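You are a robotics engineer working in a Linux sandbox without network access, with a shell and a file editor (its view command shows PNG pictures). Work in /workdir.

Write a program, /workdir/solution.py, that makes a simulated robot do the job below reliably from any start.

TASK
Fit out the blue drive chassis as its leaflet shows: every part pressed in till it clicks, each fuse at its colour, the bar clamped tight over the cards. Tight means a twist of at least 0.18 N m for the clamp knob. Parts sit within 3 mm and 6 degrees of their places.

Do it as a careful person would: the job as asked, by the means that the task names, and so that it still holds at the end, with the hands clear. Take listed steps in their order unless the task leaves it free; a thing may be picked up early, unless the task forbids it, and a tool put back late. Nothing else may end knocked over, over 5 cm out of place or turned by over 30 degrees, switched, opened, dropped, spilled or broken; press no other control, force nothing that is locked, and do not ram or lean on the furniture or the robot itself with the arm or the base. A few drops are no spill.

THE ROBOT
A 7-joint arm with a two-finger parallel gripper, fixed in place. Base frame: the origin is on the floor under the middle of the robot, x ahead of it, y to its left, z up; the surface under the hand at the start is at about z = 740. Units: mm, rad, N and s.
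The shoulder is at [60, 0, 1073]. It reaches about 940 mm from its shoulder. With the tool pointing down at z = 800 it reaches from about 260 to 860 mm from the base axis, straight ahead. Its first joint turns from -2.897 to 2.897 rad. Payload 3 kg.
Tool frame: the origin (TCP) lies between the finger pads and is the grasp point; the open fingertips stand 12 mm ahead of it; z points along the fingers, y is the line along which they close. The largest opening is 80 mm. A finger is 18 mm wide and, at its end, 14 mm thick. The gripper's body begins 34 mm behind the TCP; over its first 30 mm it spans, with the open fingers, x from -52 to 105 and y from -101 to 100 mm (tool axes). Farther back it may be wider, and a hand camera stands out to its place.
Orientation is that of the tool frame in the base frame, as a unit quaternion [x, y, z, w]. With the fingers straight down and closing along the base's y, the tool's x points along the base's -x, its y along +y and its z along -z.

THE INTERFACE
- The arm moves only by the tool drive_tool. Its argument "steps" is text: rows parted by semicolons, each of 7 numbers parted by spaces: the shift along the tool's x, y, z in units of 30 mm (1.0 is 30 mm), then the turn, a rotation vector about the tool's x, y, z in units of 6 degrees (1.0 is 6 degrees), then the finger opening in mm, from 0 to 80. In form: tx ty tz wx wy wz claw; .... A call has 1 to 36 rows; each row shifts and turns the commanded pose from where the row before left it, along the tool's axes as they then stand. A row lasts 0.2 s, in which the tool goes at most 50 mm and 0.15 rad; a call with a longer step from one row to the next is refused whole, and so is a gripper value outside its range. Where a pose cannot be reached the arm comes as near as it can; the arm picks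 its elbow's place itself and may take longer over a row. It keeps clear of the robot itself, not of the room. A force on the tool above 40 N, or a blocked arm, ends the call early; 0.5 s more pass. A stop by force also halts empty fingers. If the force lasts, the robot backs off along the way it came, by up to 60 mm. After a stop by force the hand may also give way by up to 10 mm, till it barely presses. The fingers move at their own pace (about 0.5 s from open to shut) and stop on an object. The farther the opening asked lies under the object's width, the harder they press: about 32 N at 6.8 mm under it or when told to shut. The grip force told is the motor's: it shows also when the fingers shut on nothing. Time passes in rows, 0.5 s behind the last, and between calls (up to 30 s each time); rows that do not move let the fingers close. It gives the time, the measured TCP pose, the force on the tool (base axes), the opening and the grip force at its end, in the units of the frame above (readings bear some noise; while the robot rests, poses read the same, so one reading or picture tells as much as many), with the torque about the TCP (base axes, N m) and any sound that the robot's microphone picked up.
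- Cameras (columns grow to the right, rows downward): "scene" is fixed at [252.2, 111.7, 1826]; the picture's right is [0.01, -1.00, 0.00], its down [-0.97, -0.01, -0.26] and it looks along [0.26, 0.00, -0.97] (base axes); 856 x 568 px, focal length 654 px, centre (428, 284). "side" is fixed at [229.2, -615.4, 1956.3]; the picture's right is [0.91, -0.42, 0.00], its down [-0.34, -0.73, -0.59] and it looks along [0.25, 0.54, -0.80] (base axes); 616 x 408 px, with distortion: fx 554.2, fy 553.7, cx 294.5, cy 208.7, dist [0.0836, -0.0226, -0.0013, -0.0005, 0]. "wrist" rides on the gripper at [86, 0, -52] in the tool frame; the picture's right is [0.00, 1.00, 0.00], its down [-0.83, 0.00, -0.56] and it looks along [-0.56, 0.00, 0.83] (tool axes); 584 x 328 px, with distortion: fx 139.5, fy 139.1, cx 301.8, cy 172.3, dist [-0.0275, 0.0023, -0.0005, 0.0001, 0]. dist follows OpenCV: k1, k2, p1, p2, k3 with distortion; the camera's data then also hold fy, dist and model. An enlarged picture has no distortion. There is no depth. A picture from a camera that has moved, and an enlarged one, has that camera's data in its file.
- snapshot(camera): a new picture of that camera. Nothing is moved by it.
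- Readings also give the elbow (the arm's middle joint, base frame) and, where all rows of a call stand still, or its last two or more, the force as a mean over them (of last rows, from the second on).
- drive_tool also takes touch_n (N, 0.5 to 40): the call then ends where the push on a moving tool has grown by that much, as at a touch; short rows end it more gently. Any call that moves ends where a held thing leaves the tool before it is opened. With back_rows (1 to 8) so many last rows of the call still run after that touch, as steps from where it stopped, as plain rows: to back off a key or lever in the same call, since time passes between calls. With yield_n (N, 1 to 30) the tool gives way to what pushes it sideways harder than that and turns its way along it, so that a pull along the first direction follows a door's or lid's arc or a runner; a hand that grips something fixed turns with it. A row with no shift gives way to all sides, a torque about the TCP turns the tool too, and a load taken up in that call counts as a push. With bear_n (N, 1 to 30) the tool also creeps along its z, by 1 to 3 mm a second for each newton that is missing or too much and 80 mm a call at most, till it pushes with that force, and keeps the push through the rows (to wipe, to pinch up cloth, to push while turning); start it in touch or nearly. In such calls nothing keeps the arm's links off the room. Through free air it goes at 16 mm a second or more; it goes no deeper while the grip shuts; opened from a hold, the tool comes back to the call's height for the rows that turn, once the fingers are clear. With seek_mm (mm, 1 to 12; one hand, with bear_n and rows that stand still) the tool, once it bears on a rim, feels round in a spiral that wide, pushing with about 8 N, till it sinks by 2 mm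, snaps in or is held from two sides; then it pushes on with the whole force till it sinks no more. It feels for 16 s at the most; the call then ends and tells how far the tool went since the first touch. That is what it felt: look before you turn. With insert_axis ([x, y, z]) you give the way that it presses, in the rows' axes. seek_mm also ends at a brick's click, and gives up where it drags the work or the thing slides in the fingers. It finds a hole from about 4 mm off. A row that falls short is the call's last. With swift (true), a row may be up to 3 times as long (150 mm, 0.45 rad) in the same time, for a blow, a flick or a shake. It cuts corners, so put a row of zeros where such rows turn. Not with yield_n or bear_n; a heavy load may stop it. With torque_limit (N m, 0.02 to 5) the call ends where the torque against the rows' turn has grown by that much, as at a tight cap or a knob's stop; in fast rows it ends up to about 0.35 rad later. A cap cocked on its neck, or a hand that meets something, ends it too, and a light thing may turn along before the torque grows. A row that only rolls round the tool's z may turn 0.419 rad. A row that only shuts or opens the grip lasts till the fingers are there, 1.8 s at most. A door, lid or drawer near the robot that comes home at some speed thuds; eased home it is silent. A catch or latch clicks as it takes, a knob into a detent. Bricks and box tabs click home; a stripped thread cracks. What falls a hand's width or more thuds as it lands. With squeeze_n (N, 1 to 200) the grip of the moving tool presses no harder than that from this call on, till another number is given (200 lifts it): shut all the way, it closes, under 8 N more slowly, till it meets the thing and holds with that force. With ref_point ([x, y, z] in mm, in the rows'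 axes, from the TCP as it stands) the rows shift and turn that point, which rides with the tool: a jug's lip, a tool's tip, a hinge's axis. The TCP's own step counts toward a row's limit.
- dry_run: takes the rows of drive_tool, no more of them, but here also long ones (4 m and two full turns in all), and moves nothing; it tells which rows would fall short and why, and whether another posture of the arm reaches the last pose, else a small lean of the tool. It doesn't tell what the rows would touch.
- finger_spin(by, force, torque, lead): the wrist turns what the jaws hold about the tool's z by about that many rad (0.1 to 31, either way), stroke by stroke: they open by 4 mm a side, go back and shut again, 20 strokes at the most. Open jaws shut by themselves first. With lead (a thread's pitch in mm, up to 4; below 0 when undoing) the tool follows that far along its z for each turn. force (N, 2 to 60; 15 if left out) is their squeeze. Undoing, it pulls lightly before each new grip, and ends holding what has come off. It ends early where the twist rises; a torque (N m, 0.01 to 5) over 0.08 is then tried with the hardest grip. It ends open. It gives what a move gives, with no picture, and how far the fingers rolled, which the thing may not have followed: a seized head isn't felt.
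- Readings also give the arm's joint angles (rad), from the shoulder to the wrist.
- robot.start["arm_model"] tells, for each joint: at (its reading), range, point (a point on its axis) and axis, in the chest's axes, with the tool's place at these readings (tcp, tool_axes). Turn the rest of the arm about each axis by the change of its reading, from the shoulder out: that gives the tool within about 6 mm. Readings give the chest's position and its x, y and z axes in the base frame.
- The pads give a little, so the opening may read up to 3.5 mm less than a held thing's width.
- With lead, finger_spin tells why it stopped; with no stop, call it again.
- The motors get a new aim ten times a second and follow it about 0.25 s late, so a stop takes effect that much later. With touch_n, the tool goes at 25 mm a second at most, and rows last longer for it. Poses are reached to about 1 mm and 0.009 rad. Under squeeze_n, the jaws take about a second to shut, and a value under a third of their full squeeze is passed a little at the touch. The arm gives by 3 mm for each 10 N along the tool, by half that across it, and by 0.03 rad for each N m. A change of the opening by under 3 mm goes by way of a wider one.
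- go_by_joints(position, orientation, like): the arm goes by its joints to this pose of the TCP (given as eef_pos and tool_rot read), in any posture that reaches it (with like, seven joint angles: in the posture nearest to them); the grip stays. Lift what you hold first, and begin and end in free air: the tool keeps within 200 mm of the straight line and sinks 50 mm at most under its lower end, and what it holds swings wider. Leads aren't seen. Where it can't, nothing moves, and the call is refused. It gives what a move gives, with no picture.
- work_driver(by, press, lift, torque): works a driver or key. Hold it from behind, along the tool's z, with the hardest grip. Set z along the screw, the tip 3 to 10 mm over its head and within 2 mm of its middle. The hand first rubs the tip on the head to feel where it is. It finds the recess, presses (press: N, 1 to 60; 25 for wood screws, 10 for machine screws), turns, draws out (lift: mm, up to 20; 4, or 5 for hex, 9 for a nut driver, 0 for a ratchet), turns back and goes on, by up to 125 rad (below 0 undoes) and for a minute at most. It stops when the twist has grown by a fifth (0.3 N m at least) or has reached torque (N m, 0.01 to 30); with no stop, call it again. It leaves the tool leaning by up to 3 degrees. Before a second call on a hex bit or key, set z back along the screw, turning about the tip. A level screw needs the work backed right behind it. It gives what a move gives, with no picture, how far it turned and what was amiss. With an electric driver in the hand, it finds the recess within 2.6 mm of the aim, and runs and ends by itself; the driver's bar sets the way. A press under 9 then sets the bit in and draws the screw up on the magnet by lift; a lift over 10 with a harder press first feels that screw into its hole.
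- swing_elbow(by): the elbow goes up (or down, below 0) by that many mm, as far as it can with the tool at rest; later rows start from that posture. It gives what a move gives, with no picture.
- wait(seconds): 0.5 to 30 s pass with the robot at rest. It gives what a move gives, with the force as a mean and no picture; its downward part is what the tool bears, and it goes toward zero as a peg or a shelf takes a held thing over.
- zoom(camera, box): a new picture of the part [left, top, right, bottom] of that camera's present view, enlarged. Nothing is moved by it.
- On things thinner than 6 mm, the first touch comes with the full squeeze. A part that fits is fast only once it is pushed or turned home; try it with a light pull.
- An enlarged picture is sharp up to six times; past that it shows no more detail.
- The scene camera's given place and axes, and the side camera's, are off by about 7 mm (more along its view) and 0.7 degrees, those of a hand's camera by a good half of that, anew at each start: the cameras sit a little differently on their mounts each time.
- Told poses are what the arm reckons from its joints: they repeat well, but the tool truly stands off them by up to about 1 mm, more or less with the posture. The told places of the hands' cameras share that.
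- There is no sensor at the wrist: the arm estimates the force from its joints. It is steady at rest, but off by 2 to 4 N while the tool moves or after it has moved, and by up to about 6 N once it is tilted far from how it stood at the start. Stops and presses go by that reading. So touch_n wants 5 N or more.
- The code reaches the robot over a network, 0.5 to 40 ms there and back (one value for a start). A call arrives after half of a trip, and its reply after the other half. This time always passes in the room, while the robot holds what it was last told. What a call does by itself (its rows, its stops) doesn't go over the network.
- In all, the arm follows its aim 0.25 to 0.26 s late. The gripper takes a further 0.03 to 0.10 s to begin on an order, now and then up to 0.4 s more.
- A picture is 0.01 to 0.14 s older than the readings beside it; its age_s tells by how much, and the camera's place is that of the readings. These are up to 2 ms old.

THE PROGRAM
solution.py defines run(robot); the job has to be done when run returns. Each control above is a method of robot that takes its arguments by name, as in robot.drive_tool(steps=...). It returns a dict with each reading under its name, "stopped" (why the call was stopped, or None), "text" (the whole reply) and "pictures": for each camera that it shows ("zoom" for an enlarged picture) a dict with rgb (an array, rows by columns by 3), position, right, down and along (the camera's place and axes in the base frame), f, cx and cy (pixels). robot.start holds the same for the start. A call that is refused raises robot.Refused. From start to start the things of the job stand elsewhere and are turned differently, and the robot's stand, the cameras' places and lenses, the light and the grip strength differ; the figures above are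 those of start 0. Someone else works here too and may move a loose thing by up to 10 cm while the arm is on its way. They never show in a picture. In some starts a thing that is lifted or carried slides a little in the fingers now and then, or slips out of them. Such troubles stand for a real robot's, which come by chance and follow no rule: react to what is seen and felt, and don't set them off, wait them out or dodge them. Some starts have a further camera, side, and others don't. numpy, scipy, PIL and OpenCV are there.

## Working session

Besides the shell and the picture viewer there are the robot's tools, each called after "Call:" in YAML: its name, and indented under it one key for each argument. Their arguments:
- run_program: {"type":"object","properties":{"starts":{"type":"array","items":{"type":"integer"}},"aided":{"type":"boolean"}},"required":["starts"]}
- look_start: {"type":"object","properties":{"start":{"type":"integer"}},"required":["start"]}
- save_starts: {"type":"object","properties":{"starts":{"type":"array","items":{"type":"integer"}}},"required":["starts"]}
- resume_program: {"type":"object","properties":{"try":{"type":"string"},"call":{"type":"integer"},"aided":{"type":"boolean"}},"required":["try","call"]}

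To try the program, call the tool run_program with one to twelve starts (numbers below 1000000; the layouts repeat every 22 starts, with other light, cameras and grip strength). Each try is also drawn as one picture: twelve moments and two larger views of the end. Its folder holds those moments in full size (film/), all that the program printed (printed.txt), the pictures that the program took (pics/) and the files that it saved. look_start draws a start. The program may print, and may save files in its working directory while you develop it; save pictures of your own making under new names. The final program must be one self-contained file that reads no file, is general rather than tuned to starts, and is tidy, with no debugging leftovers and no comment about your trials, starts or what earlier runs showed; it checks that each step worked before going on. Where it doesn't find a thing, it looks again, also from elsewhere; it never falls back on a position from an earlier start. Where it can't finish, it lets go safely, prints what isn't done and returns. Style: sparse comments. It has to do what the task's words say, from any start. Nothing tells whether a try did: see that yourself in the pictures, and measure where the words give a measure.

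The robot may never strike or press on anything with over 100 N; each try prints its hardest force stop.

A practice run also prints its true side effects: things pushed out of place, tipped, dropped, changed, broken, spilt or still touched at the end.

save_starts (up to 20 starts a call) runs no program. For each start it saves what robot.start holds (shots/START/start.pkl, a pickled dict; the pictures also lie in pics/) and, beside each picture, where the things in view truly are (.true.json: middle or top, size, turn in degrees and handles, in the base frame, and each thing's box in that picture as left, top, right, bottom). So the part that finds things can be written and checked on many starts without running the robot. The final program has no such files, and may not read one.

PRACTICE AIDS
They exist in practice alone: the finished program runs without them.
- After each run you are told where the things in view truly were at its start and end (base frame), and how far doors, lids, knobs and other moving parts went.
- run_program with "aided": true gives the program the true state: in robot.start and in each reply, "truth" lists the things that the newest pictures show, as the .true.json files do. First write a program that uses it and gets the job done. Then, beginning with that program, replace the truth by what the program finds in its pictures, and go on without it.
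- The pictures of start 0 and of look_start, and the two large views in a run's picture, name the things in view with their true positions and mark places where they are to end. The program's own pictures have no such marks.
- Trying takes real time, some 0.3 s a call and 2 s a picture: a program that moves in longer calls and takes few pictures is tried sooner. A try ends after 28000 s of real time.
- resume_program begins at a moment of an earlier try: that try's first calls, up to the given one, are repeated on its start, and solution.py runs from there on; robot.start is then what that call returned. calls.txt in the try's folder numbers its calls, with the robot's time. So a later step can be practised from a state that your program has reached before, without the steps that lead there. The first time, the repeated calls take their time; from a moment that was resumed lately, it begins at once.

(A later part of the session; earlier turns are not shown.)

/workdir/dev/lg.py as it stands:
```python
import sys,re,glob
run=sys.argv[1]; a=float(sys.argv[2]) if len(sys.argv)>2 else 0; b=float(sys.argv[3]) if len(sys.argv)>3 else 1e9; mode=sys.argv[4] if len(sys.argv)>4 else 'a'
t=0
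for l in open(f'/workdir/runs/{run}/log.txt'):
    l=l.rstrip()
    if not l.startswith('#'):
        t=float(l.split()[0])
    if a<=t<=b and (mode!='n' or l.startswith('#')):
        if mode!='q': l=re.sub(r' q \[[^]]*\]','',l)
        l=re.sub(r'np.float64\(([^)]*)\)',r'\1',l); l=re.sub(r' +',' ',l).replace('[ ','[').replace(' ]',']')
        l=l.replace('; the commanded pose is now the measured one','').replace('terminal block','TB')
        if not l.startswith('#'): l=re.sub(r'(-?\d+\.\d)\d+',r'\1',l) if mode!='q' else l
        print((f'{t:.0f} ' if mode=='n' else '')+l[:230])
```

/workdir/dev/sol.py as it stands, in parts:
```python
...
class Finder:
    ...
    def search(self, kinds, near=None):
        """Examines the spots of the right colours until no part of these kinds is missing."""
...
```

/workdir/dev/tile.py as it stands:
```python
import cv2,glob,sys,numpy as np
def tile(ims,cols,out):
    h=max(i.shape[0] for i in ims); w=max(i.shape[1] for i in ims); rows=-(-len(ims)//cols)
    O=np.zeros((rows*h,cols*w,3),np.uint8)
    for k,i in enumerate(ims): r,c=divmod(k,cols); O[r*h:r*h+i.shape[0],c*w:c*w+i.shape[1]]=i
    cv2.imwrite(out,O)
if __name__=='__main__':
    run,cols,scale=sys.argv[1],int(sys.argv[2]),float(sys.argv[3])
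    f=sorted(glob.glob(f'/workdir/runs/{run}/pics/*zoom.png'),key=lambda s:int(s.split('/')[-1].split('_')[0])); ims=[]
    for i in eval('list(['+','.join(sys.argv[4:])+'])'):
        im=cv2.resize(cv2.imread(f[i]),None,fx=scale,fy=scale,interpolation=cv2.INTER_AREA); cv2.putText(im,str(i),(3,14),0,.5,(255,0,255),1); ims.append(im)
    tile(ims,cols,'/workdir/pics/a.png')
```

```bash
cd /workdir; python3 dev/lg.py 014_start0 615 645 a | cut -c1-200; echo; python3 dev/lg.py 015_start8 3180 3210 a| cut -c1-200;  echo; python3 dev/lg.py 015_start8 3780 3880 a| cut -c1-250; echo; python3 dev/lg.py 015_start6 1290 1505 a| cut -c1-250
```

```text
615.1 [-56.3 -74.7 65.7] tilt [-0.0 0.3] yaw -0.0 err [0.1 0.1 0.3] F [0.2, 1.3, 0.9] w 11.9 32.1
# in hand 112 TB [-0.03 -0.05 0.17 0.02 -1.08 -0.01] merit 0.63 moved 0.81
# chassis [0.12 0.2 -0.18 -0.04 0.02 0.04] 0.86
616.0 [-56.0 -74.5 60.7] tilt [-0.0 1.3] yaw -0.0 err [0.3 0.1 0.2] F [0.5, -0.3, 0.8] w 11.9 32.1
616.8 [-56.1 -74.6 60.7] tilt [-0.0 1.3] yaw -0.0 err [0.4 0.1 0.4] F [0.5, -0.3, 0.7] w 11.9 32.0
617.5 [-56.1 -74.6 60.7] tilt [-0.0 1.3] yaw -0.0 err [0.6 0.1 0.5] F [0.5, -0.3, 0.7] w 11.9 32.3
618.2 [-57.3 -74.9 59.4] tilt [-0.0 1.3] yaw -0.0 err [-0.3 -0.2 -0.6] F [0.2, -0.4, 0.3] w 11.9 32.0
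618.9 [-56.9 -74.8 59.9] tilt [-0.0 1.3] yaw -0.0 err [-0.4 -0.2 -0.7] F [1.0, -0.6, 0.0] w 11.9 32.4
619.6 [-55.7 -74.7 61.1] tilt [-0.0 1.3] yaw -0.0 err [0.4 -0.3 0.1] F [0.8, -0.6, 0.2] w 11.9 32.0
620.3 [-57.0 -73.6 60.9] tilt [-0.0 1.3] yaw -0.0 err [-0.4 0.7 0.3] F [1.1, -0.7, 0.4] w 11.9 31.7
621.0 [-56.2 -74.4 59.6] tilt [-0.0 1.3] yaw -0.0 err [0.0 0.5 -0.6] F [2.0, -0.6, 1.3] w 11.9 31.4
621.9 [-55.6 -73.8 55.0] tilt [0.0 1.3] yaw 0.1 err [0.6 1.1 -0.0] F [1.0, 0.5, 2.6] w 11.9 31.6
# pushed to 5.91 False
622.8 [-55.6 -74.8 55.0] tilt [0.0 1.3] yaw 0.1 err [0.6 0.1 -0.1] F [1.5, 0.0, 1.3] w 14.8 0.1
623.9 [-55.6 -74.8 67.7] tilt [0.0 1.3] yaw 0.1 err [0.6 0.1 -0.2] F [1.0, -0.9, -0.9] w 14.8 0.1
624.6 [-55.6 -74.7 85.4] tilt [0.0 1.2] yaw 0.1 err [0.6 0.2 -0.0] F [1.6, -0.3, -0.4] w 14.8 0.0
626.1 [-56.7 -74.9 65.1] tilt [0.0 0.1] yaw 0.1 err [-0.2 0.0 -0.3] F [0.4, -0.9, 1.0] w 0.0 24.8
627.4 [-55.6 -75.1 53.5] tilt [0.0 0.0] yaw 0.1 err [0.9 -0.1 4.1] F [-4.6, 0.0, 10.1] w 0.0 25.0 heard: snap
# pressed -0.31 True
628.5 [-56.3 -75.0 69.6] tilt [0.0 0.0] yaw 0.1 err [0.2 -0.0 0.2] F [0.5, -0.4, -1.5] w 0.0 24.9
# seated 113 [-0.21 0.32 0.11 -0.04 -0.02 -0.01] 102 0.82
# DONE TB 86.97
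# plan TB [137.34 -306.07 17.77] cost 2.73 home True tilt 5.66 opening 25.0 [2.59 0. 6.89]
630.6 [-56.8 -75.3 117.4] tilt [0.0 0.0] yaw 0.1 err [-0.2 -0.3 -0.0] F [2.4, 0.0, -1.6] w 0.0 25.3
633.9 [139.2 -305.5 58.2] tilt [0.9 -5.6] yaw 15.5 err [-0.3 -0.4 0.7] F [-0.1, -1.3, 2.6] w 24.9 0.2
# sight 114 TB [0.88 0.27 0.02 0.33 -0.07 0.08] 134 0.93
634.8 [140.1 -304.1 44.0] tilt [0.9 -5.6] yaw 15.5 err [-0.2 0.5 0.5] F [0.2, -1.3, 1.6] w 24.9 0.0
635.7 [139.7 -304.2 34.7] tilt [0.9 -5.6] yaw 15.5 err [-0.6 0.5 0.6] F [-0.4, 0.0, 2.6] w 24.9 0.0
636.8 [139.7 -304.2 34.6] tilt [0.9 -5.6] yaw 15.5 err [-0.6 0.5 0.5] F [-0.5, -0.2, 2.2] w 11.9 32.7
638.3 [140.4 -304.2 55.6] tilt [0.9 -5.6] yaw 15.5 err [0.0 0.5 0.3] F [-0.7, 0.3, 0.9] w 11.9 32.1
# in hand 115 TB [-0.46 -0.19 0.26 0.14 1.01 -0.16] merit 0.75 moved 0.6
# deliver -3.52 True [-56.5 -102. 42.] 0.0 6.03
642.0 [-54.9 -101.3 65.7] tilt [0.0 -5.9] yaw -0.2 err [-0.1 0.4 -0.1] F [0.5, 1.6, -0.9] w 0.0 24.8
# TROUBLE the TB slipped out of the fingers
642.8 [-54.5 -101.9 67.2] tilt [0.0 -6.0] yaw -0.2 err [0.2 -0.1 -18.6] F [0.3, -0.3, 0.7] w 0.0 25.1 stopped in row 1: the held thing left the tool
644.7 [25.5 -144.7 217.5] tilt [0.0 0.0] yaw -30.1 err [-0.7 0.1 -1.4] F [0.2, -0.2, 1.7] w 80.0 0.0

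3181.3 [-56.5 70.7 68.9] tilt [-0.2 0.1] yaw 1.2 err [-0.0 -0.2 -0.9] F [-1.8, -1.2, -0.6] w 0.0 18.1 stops so far: 4, the hardest at 49 N
3182.0 [-56.5 70.7 70.2] tilt [-0.2 0.1] yaw 0.6 err [-0.0 -0.3 0.1] F [-1.8, -0.8, -1.2] w 0.0 17.8 stops so far: 4, the hardest at 49 N
3182.7 [-56.6 70.6 70.2] tilt [-0.1 -0.3] yaw 0.0 err [-0.1 -0.5 0.3] F [-2.1, -0.5, -1.4] w 0.0 18.2 stops so far: 4, the hardest at 49 N
3184.3 [-56.3 70.8 46.2] tilt [0.2 -0.1] yaw 0.0 err [0.1 -0.3 -0.6] F [-1.0, -1.9, -0.3] w 0.0 18.4 stops so far: 4, the hardest at 49 N
# pressed -11.11 False
3185.5 [-56.5 70.8 66.3] tilt [0.2 -0.1] yaw 0.0 err [-0.0 -0.3 -0.5] F [-0.8, -1.3, -0.4] w 0.0 18.5 stops so far: 4, the hardest at 49 N
3187.4 [38.3 72.1 214.3] tilt [-0.1 -0.0] yaw 1.2 err [-0.0 1.4 0.0] F [0.0, -0.5, -1.5] w 79.7 0.1 stops so far: 4, the hardest at 49 N
3189.2 [-75.4 7.1 177.6] tilt [-0.1 -0.0] yaw 1.2 err [0.9 -1.4 -0.3] F [-1.0, -1.0, 0.8] w 79.7 0.1 stops so far: 4, the hardest at 49 N
3191.2 [-45. 135.8 177.3] tilt [-0.4 -0.1] yaw -28.8 err [-1.9 0.2 -0.6] F [-1.0, -2.5, -1.9] w 79.7 0.0 stops so far: 4, the hardest at 49 N
# confirm orange fuse [-54.67 71.95 37.64] -0.16
# examine [-54.67 71.95 37.64] [('orange fuse', 0.8, 0.2)] [447, 448, 449]
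# found orange fuse [-64.96 55.99 28.54] up [0.02 1. 0.01] yaw -9.31 merit 0.8
# plan orange fuse [-64.96 55.99 28.54] cost 31.42 home False tilt 44.42 opening 39.8 [0. 9.9 -3.68]
3197.6 [-65.7 48.1 65.6] tilt [43.8 -7.0] yaw -97.8 err [0.7 -1.0 -0.2] F [-2.0, -1.5, -0.2] w 39.6 0.1 stops so far: 4, the hardest at 49 N
# sight 450 orange fuse [-0.23 0.04 -0.38 0.01 0.38 -0.03] 98 0.84
3198.3 [-66.3 48.5 52.3] tilt [43.9 -6.7] yaw -97.3 err [0.3 -1.0 0.4] F [-2.3, -0.9, -0.6] w 39.6 0.0 stops so far: 4, the hardest at 49 N
3199.1 [-66.4 49.9 52.2] tilt [43.7 -7.4] yaw -98.2 err [0.4 -0.2 0.6] F [-1.9, -1.0, -0.8] w 39.6 0.0 stops so far: 4, the hardest at 49 N
3200.3 [-66.2 50.0 40.8] tilt [43.6 -7.5] yaw -98.1 err [0.3 -0.0 2.5] F [-2.2, -0.5, -0.1] w 39.6 0.1 stops so far: 5, the hardest at 49 N stopped in row 3: the force on the tool passed its limit at 
3201.0 [-66.0 49.6 40.3] tilt [43.4 -7.7] yaw -98.0 err [0.5 -0.5 2.0] F [-2.4, 0.4, 3.8] w 39.6 0.0 stops so far: 5, the hardest at 49 N
3202.2 [-66.1 49.5 40.3] tilt [43.4 -7.7] yaw -98.0 err [0.5 -0.6 2.0] F [-1.4, -0.2, 4.8] w 28.1 25.9 stops so far: 5, the hardest at 49 N
3203.7 [-66.9 50.3 60.1] tilt [43.8 -7.2] yaw -98.2 err [-0.3 0.1 -0.1] F [-1.7, -1.0, -0.3] w 28.1 26.3 stops so far: 5, the hardest at 49 N
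# in hand 451 orange fuse [-0.31 0. -0.81 -0.06 -6.33 0.06] merit 0.48 moved 3.55
# deliver 10.95 False [-11.79 -273.89 38.58] 5.06 33.82
3207.4 [-47.0 -70.8 92.] tilt [40.1 -4.2] yaw -30.7 err [-35.4 214.8 39.9] F [-2.3, -1.1, -0.2] w 0.0 20.3 stops so far: 5, the hardest at 49 N stopped in row 13: the held thing left the tool
# TROUBLE the orange fuse slipped out of the fingers
3209.5 [38.5 -107.7 204.8] tilt [-0.4 -0.1] yaw -30.1 err [-0.4 1.3 -0.3] F [-0.4, -0.1, -0.6] w 79.9 0.1 stops so far: 5, the hardest at 49 N

3804.1 [42.1 110.7 124.9] tilt [-0.3 -0.8] yaw -90.1 err [-0.1 -0.2 -1.2] F [-0.1, 0.7, -1.5] w 41.6 0.0 stops so far: 5, the hardest at 49 N fingers rolled: 15.7 strokes: 6
3850.3 [41.8 110.2 124.1] tilt [-0.6 -0.7] yaw 53.3 err [-0.3 -0.4 -0.8] F [-0.4, -0.7, -1.5] w 41.9 0.2 stops so far: 5, the hardest at 49 N fingers rolled: 3.3 strokes: 5 stopped: it turns too hard, or the strokes slip, at about
3851.4 [41.5 110.4 149.1] tilt [-0.6 -0.7] yaw 53.3 err [-0.3 0.1 0.] F [0.2, -0.3, -0.9] w 41.9 0.1 stops so far: 5, the hardest at 49 N
3854.4 [6.0 187.1 295.9] tilt [0.1 -0.2] yaw 120.1 err [-0.6 -0. -0.0] F [0.7, -0.6, -1.2] w 79.8 0.1 stops so far: 5, the hardest at 49 N
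3857.8 [-7.9 153.8 260.5] tilt [0.2 -0.0] yaw 30.1 err [-0.2 -0.2 0.9] F [-1.7, -0.1, -0.6] w 79.8 0.1 stops so far: 5, the hardest at 49 N
3859.4 [54.6 46.4 259.6] tilt [0.2 -0.0] yaw 30.1 err [0.2 -0.0 -0.0] F [0.7, -0.6, -1.4] w 79.8 0.1 stops so far: 5, the hardest at 49 N
# confirm knob [41.5 112.2 119.3] 0.72
# found knob [42.13 111.89 118.77] up [-0. 0.02 1.] yaw 4.59 merit 0.72
# plan knob [42.13 111.89 118.77] cost 0.32 home True tilt 0.93 opening 38.6 [1.24 -3.8 -2.]
3865.8 [44.0 108.1 154.2] tilt [0.8 0.2] yaw -67.3 err [0.4 0.0 0.0] F [-0.8, 0.4, 0.2] w 38.4 0.0 stops so far: 5, the hardest at 49 N
# sight 536 knob [-0.13 -0.39 0.05 -0.15 -0.01 0.03] 82 0.6
3866.6 [43.0 108.0 140.0] tilt [0.8 0.1] yaw -67.2 err [-0.4 0.3 -0.2] F [-0.7, -0.3, -0.7] w 38.4 0.1 stops so far: 5, the hardest at 49 N
3867.9 [43.6 108. 123.0] tilt [0.8 0.1] yaw -67.2 err [0.0 0.2 0.3] F [-0.8, -0.7, -0.3] w 38.4 0.1 stops so far: 5, the hardest at 49 N
3869.0 [43.3 107.8 123.0] tilt [0.8 0.2] yaw -67.3 err [-0.2 0.1 0.3] F [-4.2, 1.8, 1.3] w 27.9 26.3 stops so far: 5, the hardest at 49 N
3870.5 [43.5 107.9 125.7] tilt [0.6 0.5] yaw -67.5 err [-0.0 0.2 -12.9] F [10.7, -5.3, -21.4] w 27.6 26.1 stops so far: 5, the hardest at 49 N
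# in hand 537 knob [0.2 0.17 1.52 -0.27 0.42 0.] merit 0.38 moved 1.66
# deliver 0.0 True [41.5 112.2 125.3] 0.0 0.38
3872.9 [45.3 107.8 164.4] tilt [0.7 0.0] yaw -67.0 err [-0.1 -4.2 28.3] F [-0.6, 0.2, -2.6] w 0.0 18.4 stops so far: 5, the hardest at 49 N stopped in row 4: the held thing left the tool
# TROUBLE the knob slipped out of the fingers
3874.6 [49.1 25.1 309.1] tilt [0.2 -0.0] yaw -89.5 err [-0.6 -0.6 -0.1] F [-0.7, -0.7, -0.9] w 79.8 0.0 stops so far: 5, the hardest at 49 N
3875.9 [49.0 25.0 309.2] tilt [0.2 -0.0] yaw -89.5 err [-0.5 -0.4 0.0] F [0.1, -0.9, -2.0] w 79.8 0.2 out of reach, approached as far as the arm can: row 1 stops so far: 5, the hardest at 49 N
3878.6 [-6.6 67.6 272.9] tilt [0.4 -0.1] yaw -29.8 err [-0.0 0. 0.0] F [-0.7, -0.8, -1.7] w 79.8 0.0 stops so far: 5, the hardest at 49 N

1292.8 [42.1 -113.2 133.3] tilt [-0.4 -0.9] yaw 0.1 err [-0.4 -1.5 0.9] F [0.6, -0.1, 2.5] w 27.7 43.4 stops so far: 2, the hardest at 46 N
# in hand 190 knob [-0.06 -0.1 -0.22 -0.34 -0.42 0.01] merit 0.76 moved 0.37
# chassis [-0.13 -0.19 -0.02 0.01 0. -0.] 0.55
1293.7 [42.5 -113.2 133.4] tilt [-1.1 -0.6] yaw -0.1 err [0.1 -1.4 6.2] F [-2.0, -0.8, 10.5] w 27.7 42.1 stops so far: 2, the hardest at 46 N
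1294.4 [42.8 -111.4 126.7] tilt [-1.1 -0.5] yaw -0.0 err [0.5 -0.3 2.5] F [2.0, 0.8, 4.9] w 27.5 43.3 stops so far: 2, the hardest at 46 N
1295.1 [42.8 -111.4 126.7] tilt [-1.1 -0.5] yaw -0.0 err [0.8 -0.1 2.2] F [1.9, 1.0, 5.5] w 27.5 43.0 stops so far: 2, the hardest at 46 N
1295.8 [42.8 -111.4 126.7] tilt [-1.1 -0.6] yaw 0.1 err [1.1 0. 2.0] F [4.6, 2.0, 3.2] w 27.5 43.1 stops so far: 2, the hardest at 46 N
1296.5 [42.8 -111.4 126.7] tilt [-1.1 -0.6] yaw 0.1 err [1.4 0.1 1.7] F [4.6, 1.9, 3.3] w 27.5 43.2 stops so far: 2, the hardest at 46 N
1297.2 [42.8 -111.4 126.7] tilt [-1.1 -0.6] yaw 0.1 err [1.7 0.3 1.5] F [4.5, 1.7, 3.1] w 27.5 42.9 stops so far: 2, the hardest at 46 N
1298.0 [42.5 -111.4 126.7] tilt [-0.9 -0.6] yaw 0.1 err [1.7 0.5 1.2] F [8.5, 1.4, 1.6] w 27.3 43.1 stops so far: 2, the hardest at 46 N
1298.7 [42.4 -111.4 126.7] tilt [-0.8 -0.6] yaw 0.1 err [1.8 0.7 1.0] F [7.5, 2.7, 0.4] w 27.3 43.5 stops so far: 2, the hardest at 46 N
1299.4 [42.4 -111.4 126.7] tilt [-0.8 -0.7] yaw 0.1 err [1.8 0.7 5.0] F [4.7, 3.0, 7.6] w 27.3 43.1 stops so far: 2, the hardest at 46 N
# pushed to 7.03 False
1362.3 [41.6 -111.2 121.5] tilt [-0.7 0.4] yaw -131.4 err [1.0 0.9 -0.1] F [0.3, 0.2, -1.7] w 41.6 0.0 stops so far: 2, the hardest at 46 N fingers rolled: 17.9 strokes: 7
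1422.9 [41.7 -111.7 120.3] tilt [-0.3 0.1] yaw -122.5 err [0.1 -0.5 -1.2] F [-0.8, -0.5, -1.7] w 41.4 0.1 stops so far: 2, the hardest at 46 N fingers rolled: 12.3 strokes: 7
1482.0 [15.4 -114.6 116.0] tilt [-0.4 0.2] yaw 35.4 err [-26.2 -2.8 -4.2] F [1.1, -0.5, -1.2] w 0.0 6.7 stops so far: 2, the hardest at 46 N fingers rolled: 7.6 strokes: 4 stopped: the grip shut on nothing
1483.1 [15.6 -114.0 141.3] tilt [-0.3 0.3] yaw 35.5 err [0.1 0.5 0.3] F [0.8, 1.0, -3.6] w 0.0 6.5 stops so far: 2, the hardest at 46 N
1485.1 [123.6 -68.3 296.3] tilt [-0.0 0.1] yaw 30.3 err [-0.3 -0.0 0.0] F [-0.2, -1.9, -1.2] w 80.0 0.0 stops so far: 2, the hardest at 46 N
1486.9 [9.1 -130.5 260.1] tilt [-0.1 0.1] yaw 30.3 err [-0.1 -0.0 0.1] F [1.7, 0.3, -2.3] w 80.0 0.1 stops so far: 2, the hardest at 46 N
1489.7 [54.7 -47.6 260.4] tilt [0.0 0.1] yaw -29.8 err [-0.2 0.2 0.4] F [1.1, -0.6, -3.1] w 80.0 0.1 stops so far: 2, the hardest at 46 N
# confirm knob [41.5 -112.2 119.3] 0.83
# found knob [41.42 -112.24 118.93] up [0.01 0. 1.] yaw -10.88 merit 0.83
# plan knob [41.42 -112.24 118.93] cost 0.19 home True tilt 0.5 opening 39.6 [-3.24 2.35 -1.]
1493.0 [38.5 -109.5 154.6] tilt [0.2 -0.3] yaw -46.9 err [0.0 -0.1 0.3] F [1.0, -0.9, -1.4] w 39.9 0.0 stops so far: 2, the hardest at 46 N
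# sight 194 knob [0.12 -0.3 -0.1 0.1 0.24 -0.49] 82 0.84
1493.7 [38.6 -109.5 140.4] tilt [0.2 -0.3] yaw -47.4 err [-0.0 0.1 0.2] F [1.1, -0.2, -1.3] w 39.9 0.0 stops so far: 2, the hardest at 46 N
1495.0 [38.4 -109.3 123.9] tilt [0.2 -0.3] yaw -47.4 err [-0.2 0.2 0.1] F [1.5, 0.2, -0.6] w 39.9 0.1 stops so far: 2, the hardest at 46 N
1496.1 [39.1 -108.6 123.9] tilt [0.2 -0.3] yaw -47.2 err [0.4 0.9 0.1] F [6.8, 1.7, -1.3] w 26.2 43.1 stops so far: 2, the hardest at 46 N
1497.6 [39.1 -108.6 124.3] tilt [0.2 0.0] yaw -47.1 err [0.4 0.9 -15.4] F [17.0, 1.4, -28.1] w 26.2 42.8 stops so far: 2, the hardest at 46 N
# in hand 195 knob [0.29 -0.43 0.51 0.1 -0.24 0.01] merit 0.68 moved 0.76
# deliver 0.0 True [41.5 -112.2 125.3] 0.0 0.2
1498.8 [38.0 -107.4 130.2] tilt [0.5 0.1] yaw -47.1 err [0.6 4.3 -5.6] F [3.7, 0.5, -4.2] w 26.0 42.6 stops so far: 3, the hardest at 46 N stopped in row 2: the force on the tool passed its limit at 40 N (the readings are from aft
# TROUBLE the arm was stopped in row 2: the force on the tool passed its limit at 40 N (the readings are from after the stop)
# deliver 9.01 False [-220. -170. 17.] 0.0 0.2
1500.0 [39.4 -110.4 174.0] tilt [0.3 -0.4] yaw -47.2 err [263.4 58.7 146.4] F [-1.1, -2.1, 0.4] w 0.0 33.1 stops so far: 3, the hardest at 46 N stopped in row 3: the held thing left the tool
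1501.8 [92.8 -187.8 308.0] tilt [-0.0 -0.1] yaw -59.6 err [-0.0 1.2 -1.4] F [-1.8, -2.1, -0.7] w 79.8 0.1 stops so far: 3, the hardest at 46 N
1503.5 [-21.7 -126.8 272.2] tilt [-0.0 -0.1] yaw -59.6 err [0.0 0.0 -0.8] F [0.2, -1.2, -2.7] w 79.8 0.0 stops so far: 3, the hardest at 46 N
```

```bash
cd /workdir; python3 dev/lg.py 015_start10 412 452 a | cut -c1-170; python3 dev/lg.py 015_start10 447 583 n | cut -c1-170 | tail -32; grep -h "out of reach" runs/01[45]*/log.txt | sed -E 's/ q \[[^]]*\]//' | cut -c1-230 | head -20; cat runs/015_start10/printed.txt | tail -30; tail -5 runs/015_start10/calls.txt | cut -c1-300
```

```text
412.8 [-111.1 -310.9 56.3] tilt [-0.7 4.8] yaw 178.8 err [0.4 -0.7 -0.3] F [0.2, -0.6, -0.7] w 8.2 28.1
# in hand 79 green fuse [-3.55 -0.07 6.88 0.06 -28.81 -0.03] merit 0.29 moved 20.36
# deliver 8.17 True [-56.5 98. 45.4] 0.0 23.89
417.8 [-54.8 98.0 66.7] tilt [0.1 -23.9] yaw 179.8 err [0.1 0.1 0.2] F [0.6, -0.7, -0.4] w 8.2 27.9
# in hand 80 green fuse [0.33 -0. -0.25 -0.01 0.54 -0.] merit 0.41 moved 0.7
# chassis [-0.29 0.26 0.09 0.04 -0.06 0.07] 0.76
418.7 [-56.4 98.1 61.8] tilt [-0.1 -23.5] yaw -179.9 err [-0.7 0.1 0.5] F [1.0, -0.3, -0.2] w 8.2 27.7
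419.4 [-55.3 98.3 61.4] tilt [-0.1 -23.6] yaw 179.9 err [-0.0 0.2 0.5] F [0.5, -0.3, -0.7] w 8.2 28.3
420.1 [-55.4 98.2 61.4] tilt [-0.1 -23.5] yaw 179.9 err [0.1 0.1 0.6] F [0.4, -0.1, -1.0] w 8.2 28.4
420.8 [-55.4 98.2 61.4] tilt [-0.1 -23.5] yaw 179.9 err [0.3 0.1 0.7] F [0.6, 0.0, -0.8] w 8.2 28.1
421.5 [-55.9 97.7 60.8] tilt [-0.1 -23.5] yaw -179.9 err [-0.0 -0.1 0.2] F [0.1, 0.5, -1.6] w 8.2 27.5
422.2 [-55.8 97.6 60.9] tilt [-0.1 -23.5] yaw 179.9 err [-0.0 -0.5 0.1] F [0.4, 0.5, -1.5] w 8.2 27.8
422.9 [-55.8 97.6 60.9] tilt [-0.1 -23.5] yaw 179.9 err [-0.0 -0.8 -0.0] F [0.5, 0.1, -1.6] w 8.2 28.3
423.7 [-56.4 98.6 61.7] tilt [-0.1 -23.5] yaw 179.9 err [-0.7 -0.1 0.5] F [0.2, 0.2, -1.2] w 8.2 28.0
425.0 [-54.1 98.7 47.5] tilt [-0.0 -23.9] yaw 179.8 err [1.5 -0.1 2.3] F [4.1, 2.2, 3.4] w 8.2 28.0
# pushed to -1.67 False
426.5 [-53.8 98.6 47.6] tilt [-0.0 -23.9] yaw 179.8 err [1.8 -0.1 2.4] F [0.7, 1.9, -0.2] w 11.6 0.0
427.8 [-56.0 98.7 64.3] tilt [0.0 -23.2] yaw 179.8 err [-0.3 -0.0 0.2] F [1.2, 2.3, -1.2] w 11.6 0.0
428.9 [-56.2 98.6 83.9] tilt [-0.1 -23.2] yaw 179.7 err [-0.5 -0.1 -0.1] F [1.0, 1.0, -1.5] w 11.6 0.0
435.9 [-55.4 98.8 69.6] tilt [0.1 0.0] yaw -0.0 err [1.0 0.8 -0.2] F [0.0, -0.4, -1.5] w 0.0 19.7
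436.6 [-56.3 98.3 69.8] tilt [0.1 0.0] yaw -0.0 err [0.4 0.6 -0.1] F [-0.2, -0.2, -1.5] w 0.0 19.7
437.9 [-55.5 98.7 56.2] tilt [0.1 -0.0] yaw -0.0 err [1.2 0.9 3.2] F [-1.8, -0.6, 5.7] w 0.0 19.7
# pressed -1.21 False
439.0 [-56.5 98.2 73.1] tilt [0.0 0.0] yaw -0.0 err [0.2 0.5 0.1] F [-0.3, 1.6, -0.1] w 0.0 19.6
440.1 [-56.2 98.1 70.1] tilt [0.1 0.0] yaw -0.0 err [0.2 0.1 0.2] F [0.4, 0.9, -0.6] w 0.0 19.7
441.6 [-55.2 99. 56.2] tilt [0.1 -0.1] yaw -0.0 err [1.1 0.9 6.2] F [-3.9, -0.2, 10.1] w 0.0 19.7
# pressed -1.23 False
442.7 [-55.9 98.4 70.4] tilt [0.1 0.0] yaw -0.0 err [0.4 0.4 0.4] F [0.5, 1.9, -1.6] w 0.0 19.6
443.8 [-55.8 98.5 70.4] tilt [0.1 0.0] yaw -0.0 err [0.6 0.5 0.5] F [0.6, 2.2, -1.2] w 0.0 19.6
444.5 [-55.8 98.5 70.3] tilt [0.1 0.0] yaw -0.0 err [0.8 0.7 0.5] F [0.6, 2.4, -1.2] w 0.0 19.9
445.2 [-56.8 98.0 69.2] tilt [0.1 0.0] yaw -0.0 err [0.2 0.5 -0.2] F [1.2, 1.6, -0.3] w 0.0 19.7
446.7 [-56.1 98.5 56.0] tilt [0.2 -0.3] yaw -0.0 err [0.9 1. 9.5] F [-5.3, -0.6, 17.5] w 0.0 19.5
# pressed -0.93 False
447.8 [-57.4 97.3 66.7] tilt [0.1 0.0] yaw -0.0 err [-0.3 -0.1 0.2] F [-0.6, 1.7, -1.6] w 0.0 19.9
448.7 [-56.8 97.6 86.6] tilt [0.1 0.0] yaw -0.0 err [0.2 0.1 0.1] F [-0.2, 1.0, -1.8] w 0.0 19.8
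450.4 [38.3 99.6 210.6] tilt [0.0 0.2] yaw -0.0 err [-0.0 -0.1 0.6] F [0.3, 0.5, -1.2] w 79.9 0.1
454 # confirm green fuse [-55.29 98.78 33.02] -0.03
454 # examine [-55.29 98.78 33.02] [('green fuse', 0.13, 0.12)] [81, 82, 83]
467 # spots green [[-82, 114, 24], [-82, 132, 21], [-82, 57, 24], [-82, 87, 24], [-82, 15, 24], [-82, 33, 23]]
467 # examine [-82.29 113.78 23.66] [('green fuse', -0.02, 0.06), ('TB', -0.13, 0.29)] [81, 82, 83]
467 # examine [-82.29 131.78 20.5] [('green fuse', -0.1, 0.19), ('TB', -0.09, 0.35)] [81, 82, 83]
473 # examine [-82.29 56.78 23.88] [('green fuse', 0.2, 0.11), ('TB', 0.2, 0.32)] [81, 82, 88]
483 # examine [-86.86 66.47 25.19] [('green fuse', -0.12, 0.01), ('TB', 0.01, 0.03)] [83, 89, 82, 88, 90]
483 # examine [-82.29 86.78 23.82] [('green fuse', -0.09, 0.15), ('TB', -0.15, 0.35)] [81, 83, 82]
483 # examine [-82.29 14.78 23.77] [('green fuse', -0.02, 0.08), ('TB', 0.06, 0.04)] [88, 82, 90]
483 # examine [-82.29 32.78 22.86] [('green fuse', -0.03, 0.17), ('TB', 0.17, 0.2)] [81, 88, 82]
515 # spots green [[-222, -358, 25], [-171, -265, 31], [-138, -433, 14], [-243, -157, 24], [132, -142, 32], [123, -157, 30]]
526 # examine [-171. -265. 30.51] [('green fuse', 0.28, 0.29), ('TB', 1.18, 0.8)] [102, 103, 104]
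536 # examine [-138. -433. 13.86] [('green fuse', 0.41, 0.4), ('TB', 0.44, 0.14)] [105, 107, 106]
544 # examine [-137.95 -446.16 15.27] [('green fuse', 0.24, 0.29), ('TB', 0.29, 0.13)] [105, 106, 108, 109, 107]
555 # examine [132. -142. 31.67] [('green fuse', 0.02, 0.14), ('TB', -0.14, 0.08)] [110, 112, 111]
555 # examine [123. -157. 30.46] [('green fuse', -0.13, 0.0), ('TB', -0.29, 0.02)] [110, 111, 112]
582 # spots green [[-222, -361, 28], [-174, -268, 33], [-138, -439, 11], [-141, -457, 12], [-222, -136, 24], [-165, -283, 29]]
582 # examine [-174. -268. 32.7] [('green fuse', 0.4, 0.43), ('TB', 1.17, 0.74)] [102, 103, 104]
582 # examine [-138. -439. 10.81] [('green fuse', 0.42, 0.41), ('TB', 0.43, 0.18)] [105, 106, 107]
582 # examine [-137.8 -446.15 15.35] [('green fuse', 0.25, 0.32), ('TB', 0.29, 0.13)] [105, 106, 108, 109, 107]
582 # examine [-141. -457. 12.48] [('green fuse', 0.31, 0.36), ('TB', 0.28, 0.04)] [105, 106, 108]
582 # examine [-141.09 -445.28 19.87] [('green fuse', 0.39, 0.1), ('TB', 0.28, 0.1)] [105, 106, 108, 109, 107]
582 # TROUBLE no green fuse was found where it can be taken
582 # DONE green fuse 114.45
582 # plan orange fuse [-174.31 -216.6 5.35] cost 21.48 home False tilt 25.0 opening 40.27 [0. 9.97 -6.1]
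15.6 [-109.37   -0.19  198.53] tilt [  0.36 -24.85] yaw 0.3 err [-0.14 -0.15 -0.04] F [1.0, -2.3, 1.9] w 80.0 0.0 out of reach, approached as far as the arm can: row 1
18.7 [-52.24  58.11 181.85] tilt [-25.09   0.22] yaw 0.0 err [ 0.09 -0.07 -0.03] F [-0.4, -0.3, -1.8] w 80.0 0.0 out of reach, approached as far as the arm can: row 1
23.8 [-69.7   77.48 197.86] tilt [-0.12  0.14] yaw -70.1 err [ 0.06 -0.5   0.38] F [0.7, -0.1, -0.3] w 80.0 0.1 out of reach, approached as far as the arm can: row 1
33.9 [-140.53 -349.08  337.77] tilt [-0.05  0.12] yaw -0.0 err [0.08 0.34 0.46] F [2.3, -0.5, 0.4] w 80.0 0.1 out of reach, approached as far as the arm can: row 1
37.1 [  40.12 -389.45  337.7 ] tilt [-0.05  0.12] yaw -0.0 err [ 0.46 -0.07  0.31] F [1.6, -0.5, -1.4] w 80.0 0.0 out of reach, approached as far as the arm can: row 1
80.2 [-196.25 -196.08  195.06] tilt [0.07 0.01] yaw -89.9 err [0.15 0.17 0.29] F [1.2, -0.7, -1.0] w 80.0 0.1 out of reach, approached as far as the arm can: row 1
101.2 [-172.49  -87.56  196.98] tilt [-0.18  0.25] yaw 89.9 err [ 0.64 -0.04  0.27] F [1.5, -1.9, -0.4] w 80.0 0.1 out of reach, approached as far as the arm can: row 1
108.3 [-200.26 -112.45  160.56] tilt [-0.16  0.01] yaw 0.2 err [-0.03 -0.05  0.22] F [2.6, -1.3, 0.0] w 80.0 0.0 out of reach, approached as far as the arm can: row 1
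121.3 [ -23.28 -246.56  195.57] tilt [0.04 0.12] yaw 29.7 err [ 0.18 -0.2   0.36] F [1.8, 0.8, 0.8] w 80.0 0.0 out of reach, approached as far as the arm can: row 1
126.4 [-91.07 364.05 196.7 ] tilt [0.12 0.26] yaw 29.9 err [ 0.2  -0.19  0.25] F [0.8, -1.2, -1.2] w 80.0 0.0 out of reach, approached as far as the arm can: row 1
137.1 [-212.73 -128.31  197.14] tilt [-0.09 -0.03] yaw -59.8 err [ 0.1  -0.53  0.39] F [0.9, -0.4, -1.0] w 80.0 0.0 out of reach, approached as far as the arm can: row 1
139.7 [-281.68  -20.45  160.68] tilt [-0.15 -0.13] yaw -59.9 err [ 0.25 -0.45  0.28] F [2.3, -2.0, -0.3] w 80.0 0.0 out of reach, approached as far as the arm can: row 1
143.8 [-201.66  -32.05  160.35] tilt [0.07 0.17] yaw -90.0 err [-0.19 -0.18  0.07] F [1.8, -0.6, -0.6] w 80.0 0.0 out of reach, approached as far as the arm can: row 1
147.8 [ 124.51 -317.27  196.47] tilt [-0.01  0.25] yaw -90.0 err [-0.01 -0.53 -0.34] F [1.7, -0.4, 1.2] w 80.0 0.0 out of reach, approached as far as the arm can: row 1
150.7 [  55.36 -208.72  160.81] tilt [-0.01  0.25] yaw -89.9 err [-0.04  0.04  0.04] F [1.7, 0.7, -0.2] w 80.0 0.0 out of reach, approached as far as the arm can: row 1
212.5 [-14.28 209.51 141.4 ] tilt [ 2.38 -0.81] yaw 66.1 err [-0.23  0.35 -0.55] F [3.1, -0.4, -1.0] w 39.4 32.3 out of reach, approached as far as the arm can: row 1
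479.6 [-270.44  182.57  154.91] tilt [-0.28 -0.11] yaw 0.1 err [-0.16 -0.02 -0.33] F [0.6, -1.6, 1.7] w 80.0 0.1 out of reach, approached as far as the arm can: row 1
520.8 [-242.54   33.45  200.53] tilt [0.07 0.17] yaw -89.6 err [-0.05  0.5  -0.29] F [1.5, 0.2, -1.4] w 79.5 0.1 out of reach, approached as far as the arm can: row 1
523.5 [-314.24  106.6   164.73] tilt [-0.25 -0.08] yaw -59.9 err [-0.43 -0.15  0.1 ] F [2.5, -0.8, -1.0] w 79.5 0.1 out of reach, approached as far as the arm can: row 1
529.6 [-206.22  169.14  164.09] tilt [-0.03  0.07] yaw -59.9 err [-0.24  0.18 -0.31] F [-1.1, -0.7, 1.4] w 79.5 0.1 out of reach, approached as far as the arm can: row 1
no green fuse was found where it can be taken
The chassis is fitted out.
676 1228.1 s finger_spin
677 1272.1 s finger_spin
678 1273.3 s drive_tool
679 1273.3 s zoom
680 1277.0 s drive_tool
```

```bash
cd /workdir; python3 dev/tile.py 015_start10 3 0.9 "81,82,83,84,85,86"; cp pics/a.png pics/b.png; python3 dev/tile.py 014_start0 3 0.9 "116,117,118,119,120,121"; python3 - <<'E'
import cv2,numpy as np
a=cv2.imread('/workdir/pics/a.png');b=cv2.imread('/workdir/pics/b.png');cv2.imwrite('/workdir/pics/a.png',np.vstack([b,a]))
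E
```

```text
(no output)
```

View /workdir/pics/a.png

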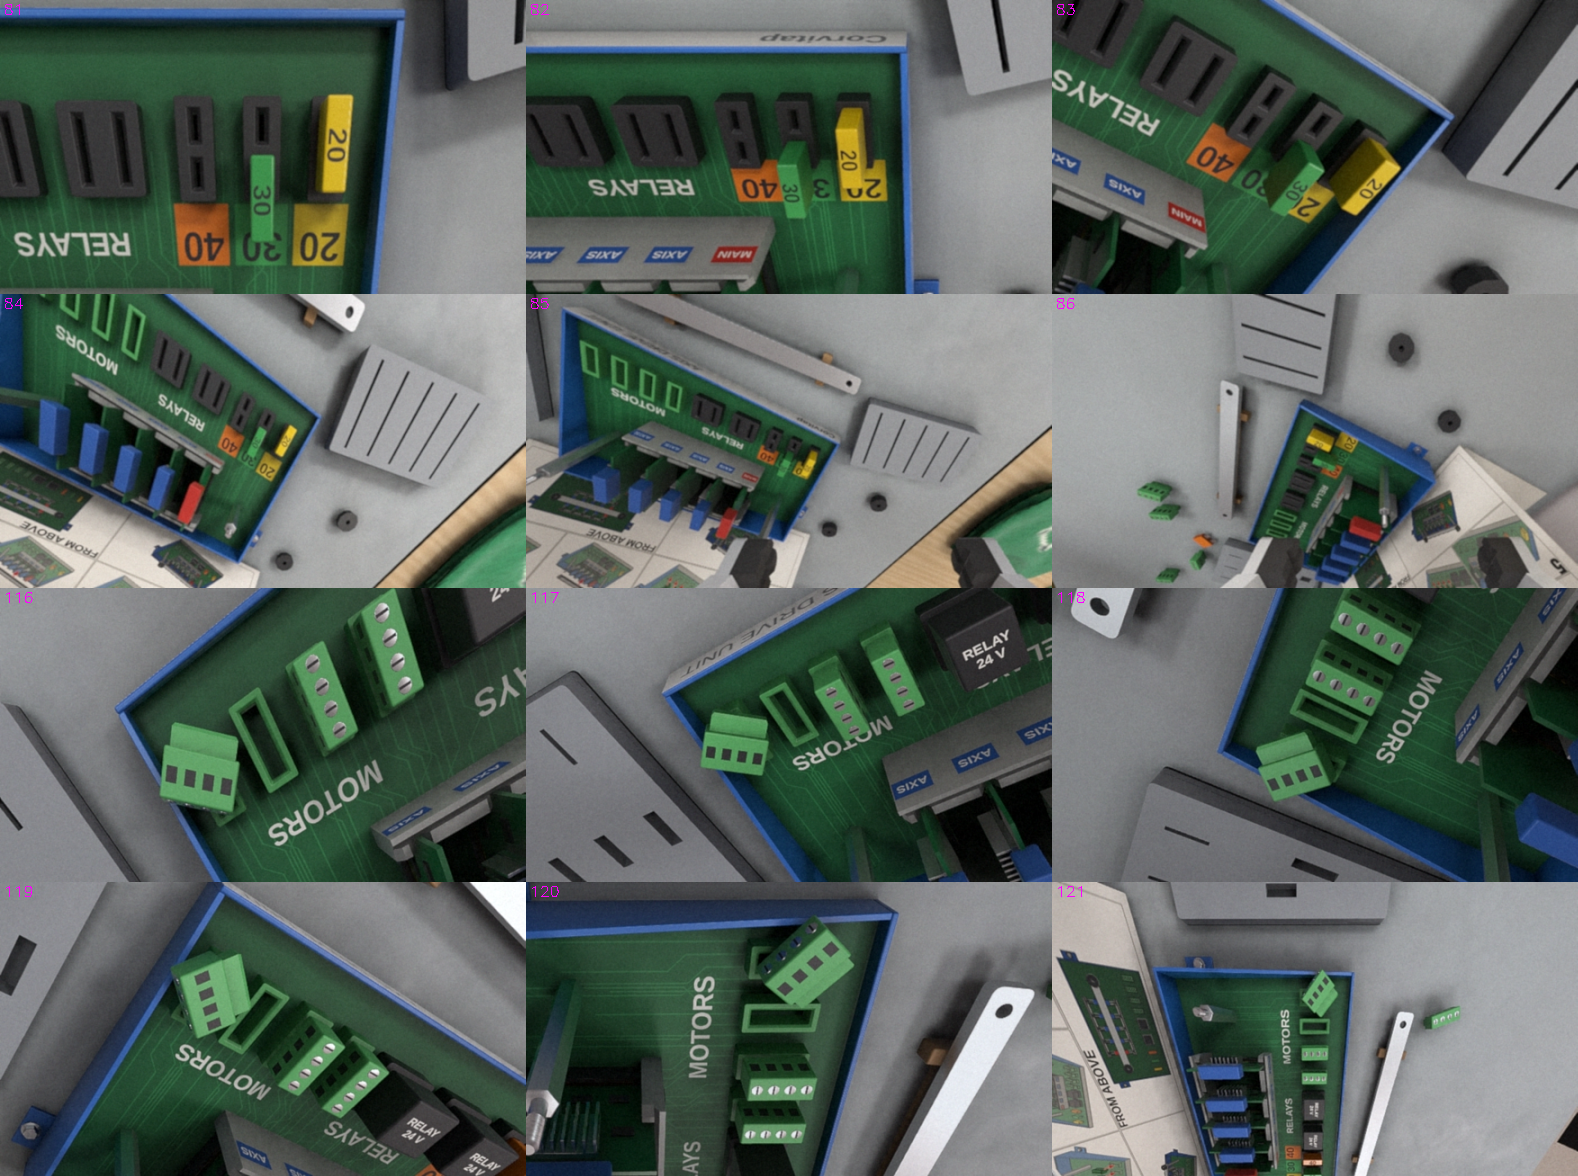

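```bash
cd /workdir; cat > dev/t_ins.py <<'E'
import re,sys,numpy as np
np.set_printoptions(precision=1,suppress=True)
for run in sys.argv[1:]:
    print(run); last=None; seat=None
    for l in open(f'runs/{run}/log.txt'):
        if l.startswith('# plan'): kind=l.split('[')[0][7:]
        if l.startswith('# deliver'): seat=np.array(re.search(r'\[(.*?)\]',l)[1].split(),float)
        if l.startswith('# chassis ['): ch=np.array(re.search(r'\[(.*?)\]',l)[1].split(),float)
        if not l.startswith('#'):
            b=re.findall(r'\[(.*?)\]',l); last=np.array(b[0].split(),float); yaw=float(re.search(r'yaw (\S+)',l)[1]); F=b[3]; tilt=b[1]
        if (l.startswith('# pushed') or l.startswith('# sought')) and l.strip().endswith('True'):
            print('  ',kind,l[2:8],'yaw',yaw,'dy %.1f'%(last[1]-seat[1]-ch[1]),'F',F)
E
python3 dev/t_ins.py 014_start0 015_start2 015_start6 015_start8 015_start10
```

```text
014_start0
   main card  sought yaw -0.0 dy 0.8 F 2.2, 0.3, 1.4
   axis card  sought yaw 90.3 dy -0.7 F 1.6, -0.4, 1.6
   axis card  sought yaw -0.0 dy -1.2 F 3.0, -1.7, 2.5
   axis card  sought yaw 90.4 dy 0.3 F 2.7, -1.7, 0.0
   axis card  pushed yaw -0.0 dy -0.2 F 1.1, 0.2, 10.1
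   yellow fuse  pushed yaw 0.1 dy 0.1 F 1.7, -1.7, 11.1
   green fuse  pushed yaw -0.3 dy 0.2 F -3.6, -3.4, 10.0
   orange fuse  pushed yaw -0.0 dy -0.1 F -3.4, -2.4, 13.1
   relay  sought yaw -0.0 dy 0.2 F -0.3, -0.5, 3.0
   relay  sought yaw -0.0 dy 0.3 F 0.4, 0.2, 3.1
015_start2
   main card  sought yaw 90.2 dy 0.5 F -1.5, -0.2, 1.0
   axis card  sought yaw 0.1 dy -2.2 F 0.3, 0.5, 0.7
   axis card  sought yaw 0.7 dy -1.6 F -2.6, -0.1, 0.8
   axis card  sought yaw 0.4 dy -1.8 F -2.1, 0.8, 1.8
   yellow fuse  pushed yaw -0.0 dy -0.7 F -6.8, -6.4, 11.0
   green fuse  pushed yaw 0.1 dy -1.1 F -2.7, -3.2, 9.9
   orange fuse  pushed yaw 0.2 dy -0.8 F -6.9, -3.6, 11.7
   relay  sought yaw -0.0 dy -0.7 F -0.3, 0.5, -0.8
015_start6
   main card  sought yaw -0.5 dy 0.2 F -1.0, -0.7, 0.8
   axis card  sought yaw -0.5 dy 0.2 F 0.5, -0.7, -1.9
   axis card  sought yaw -0.6 dy 0.1 F 1.2, 0.0, 0.8
   axis card  sought yaw -0.0 dy 1.5 F 1.2, -0.3, -2.3
   axis card  pushed yaw -0.1 dy 0.1 F -1.5, -1.3, 8.6
   yellow fuse  sought yaw -0.2 dy 0.3 F 0.6, -0.4, -0.1
   relay  sought yaw -0.0 dy 1.1 F 0.5, 0.9, 0.0
   relay  sought yaw 0.1 dy 0.6 F -1.2, 0.0, 1.3
015_start8
   main card  sought yaw 90.0 dy -0.9 F 0.9, -2.2, 0.7
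   axis card  sought yaw 0.0 dy -0.9 F 0.4, -1.7, 0.9
   relay  pushed yaw -0.2 dy -0.6 F -4.7, -2.1, 8.9
   relay  sought yaw -0.1 dy -0.9 F -1.4, -0.3, 0.1
015_start10
   main card  sought yaw -0.8 dy 0.1 F -0.8, 1.2, 1.0
   axis card  sought yaw -0.0 dy 0.2 F -3.0, 0.4, 1.4
   axis card  sought yaw -0.0 dy -0.0 F 0.6, 0.2, 1.3
   axis card  pushed yaw -0.2 dy 0.1 F -1.0, 1.6, 8.2
   axis card  sought yaw -0.0 dy 1.0 F 0.1, 0.1, 0.0
   orange fuse  sought yaw -0.4 dy 1.0 F 0.6, -0.1, 0.8
   relay  sought yaw -0.2 dy 1.2 F -0.4, 1.3, -0.8
   relay  sought yaw 0.1 dy 1.1 F -0.7, 0.9, -0.7
```

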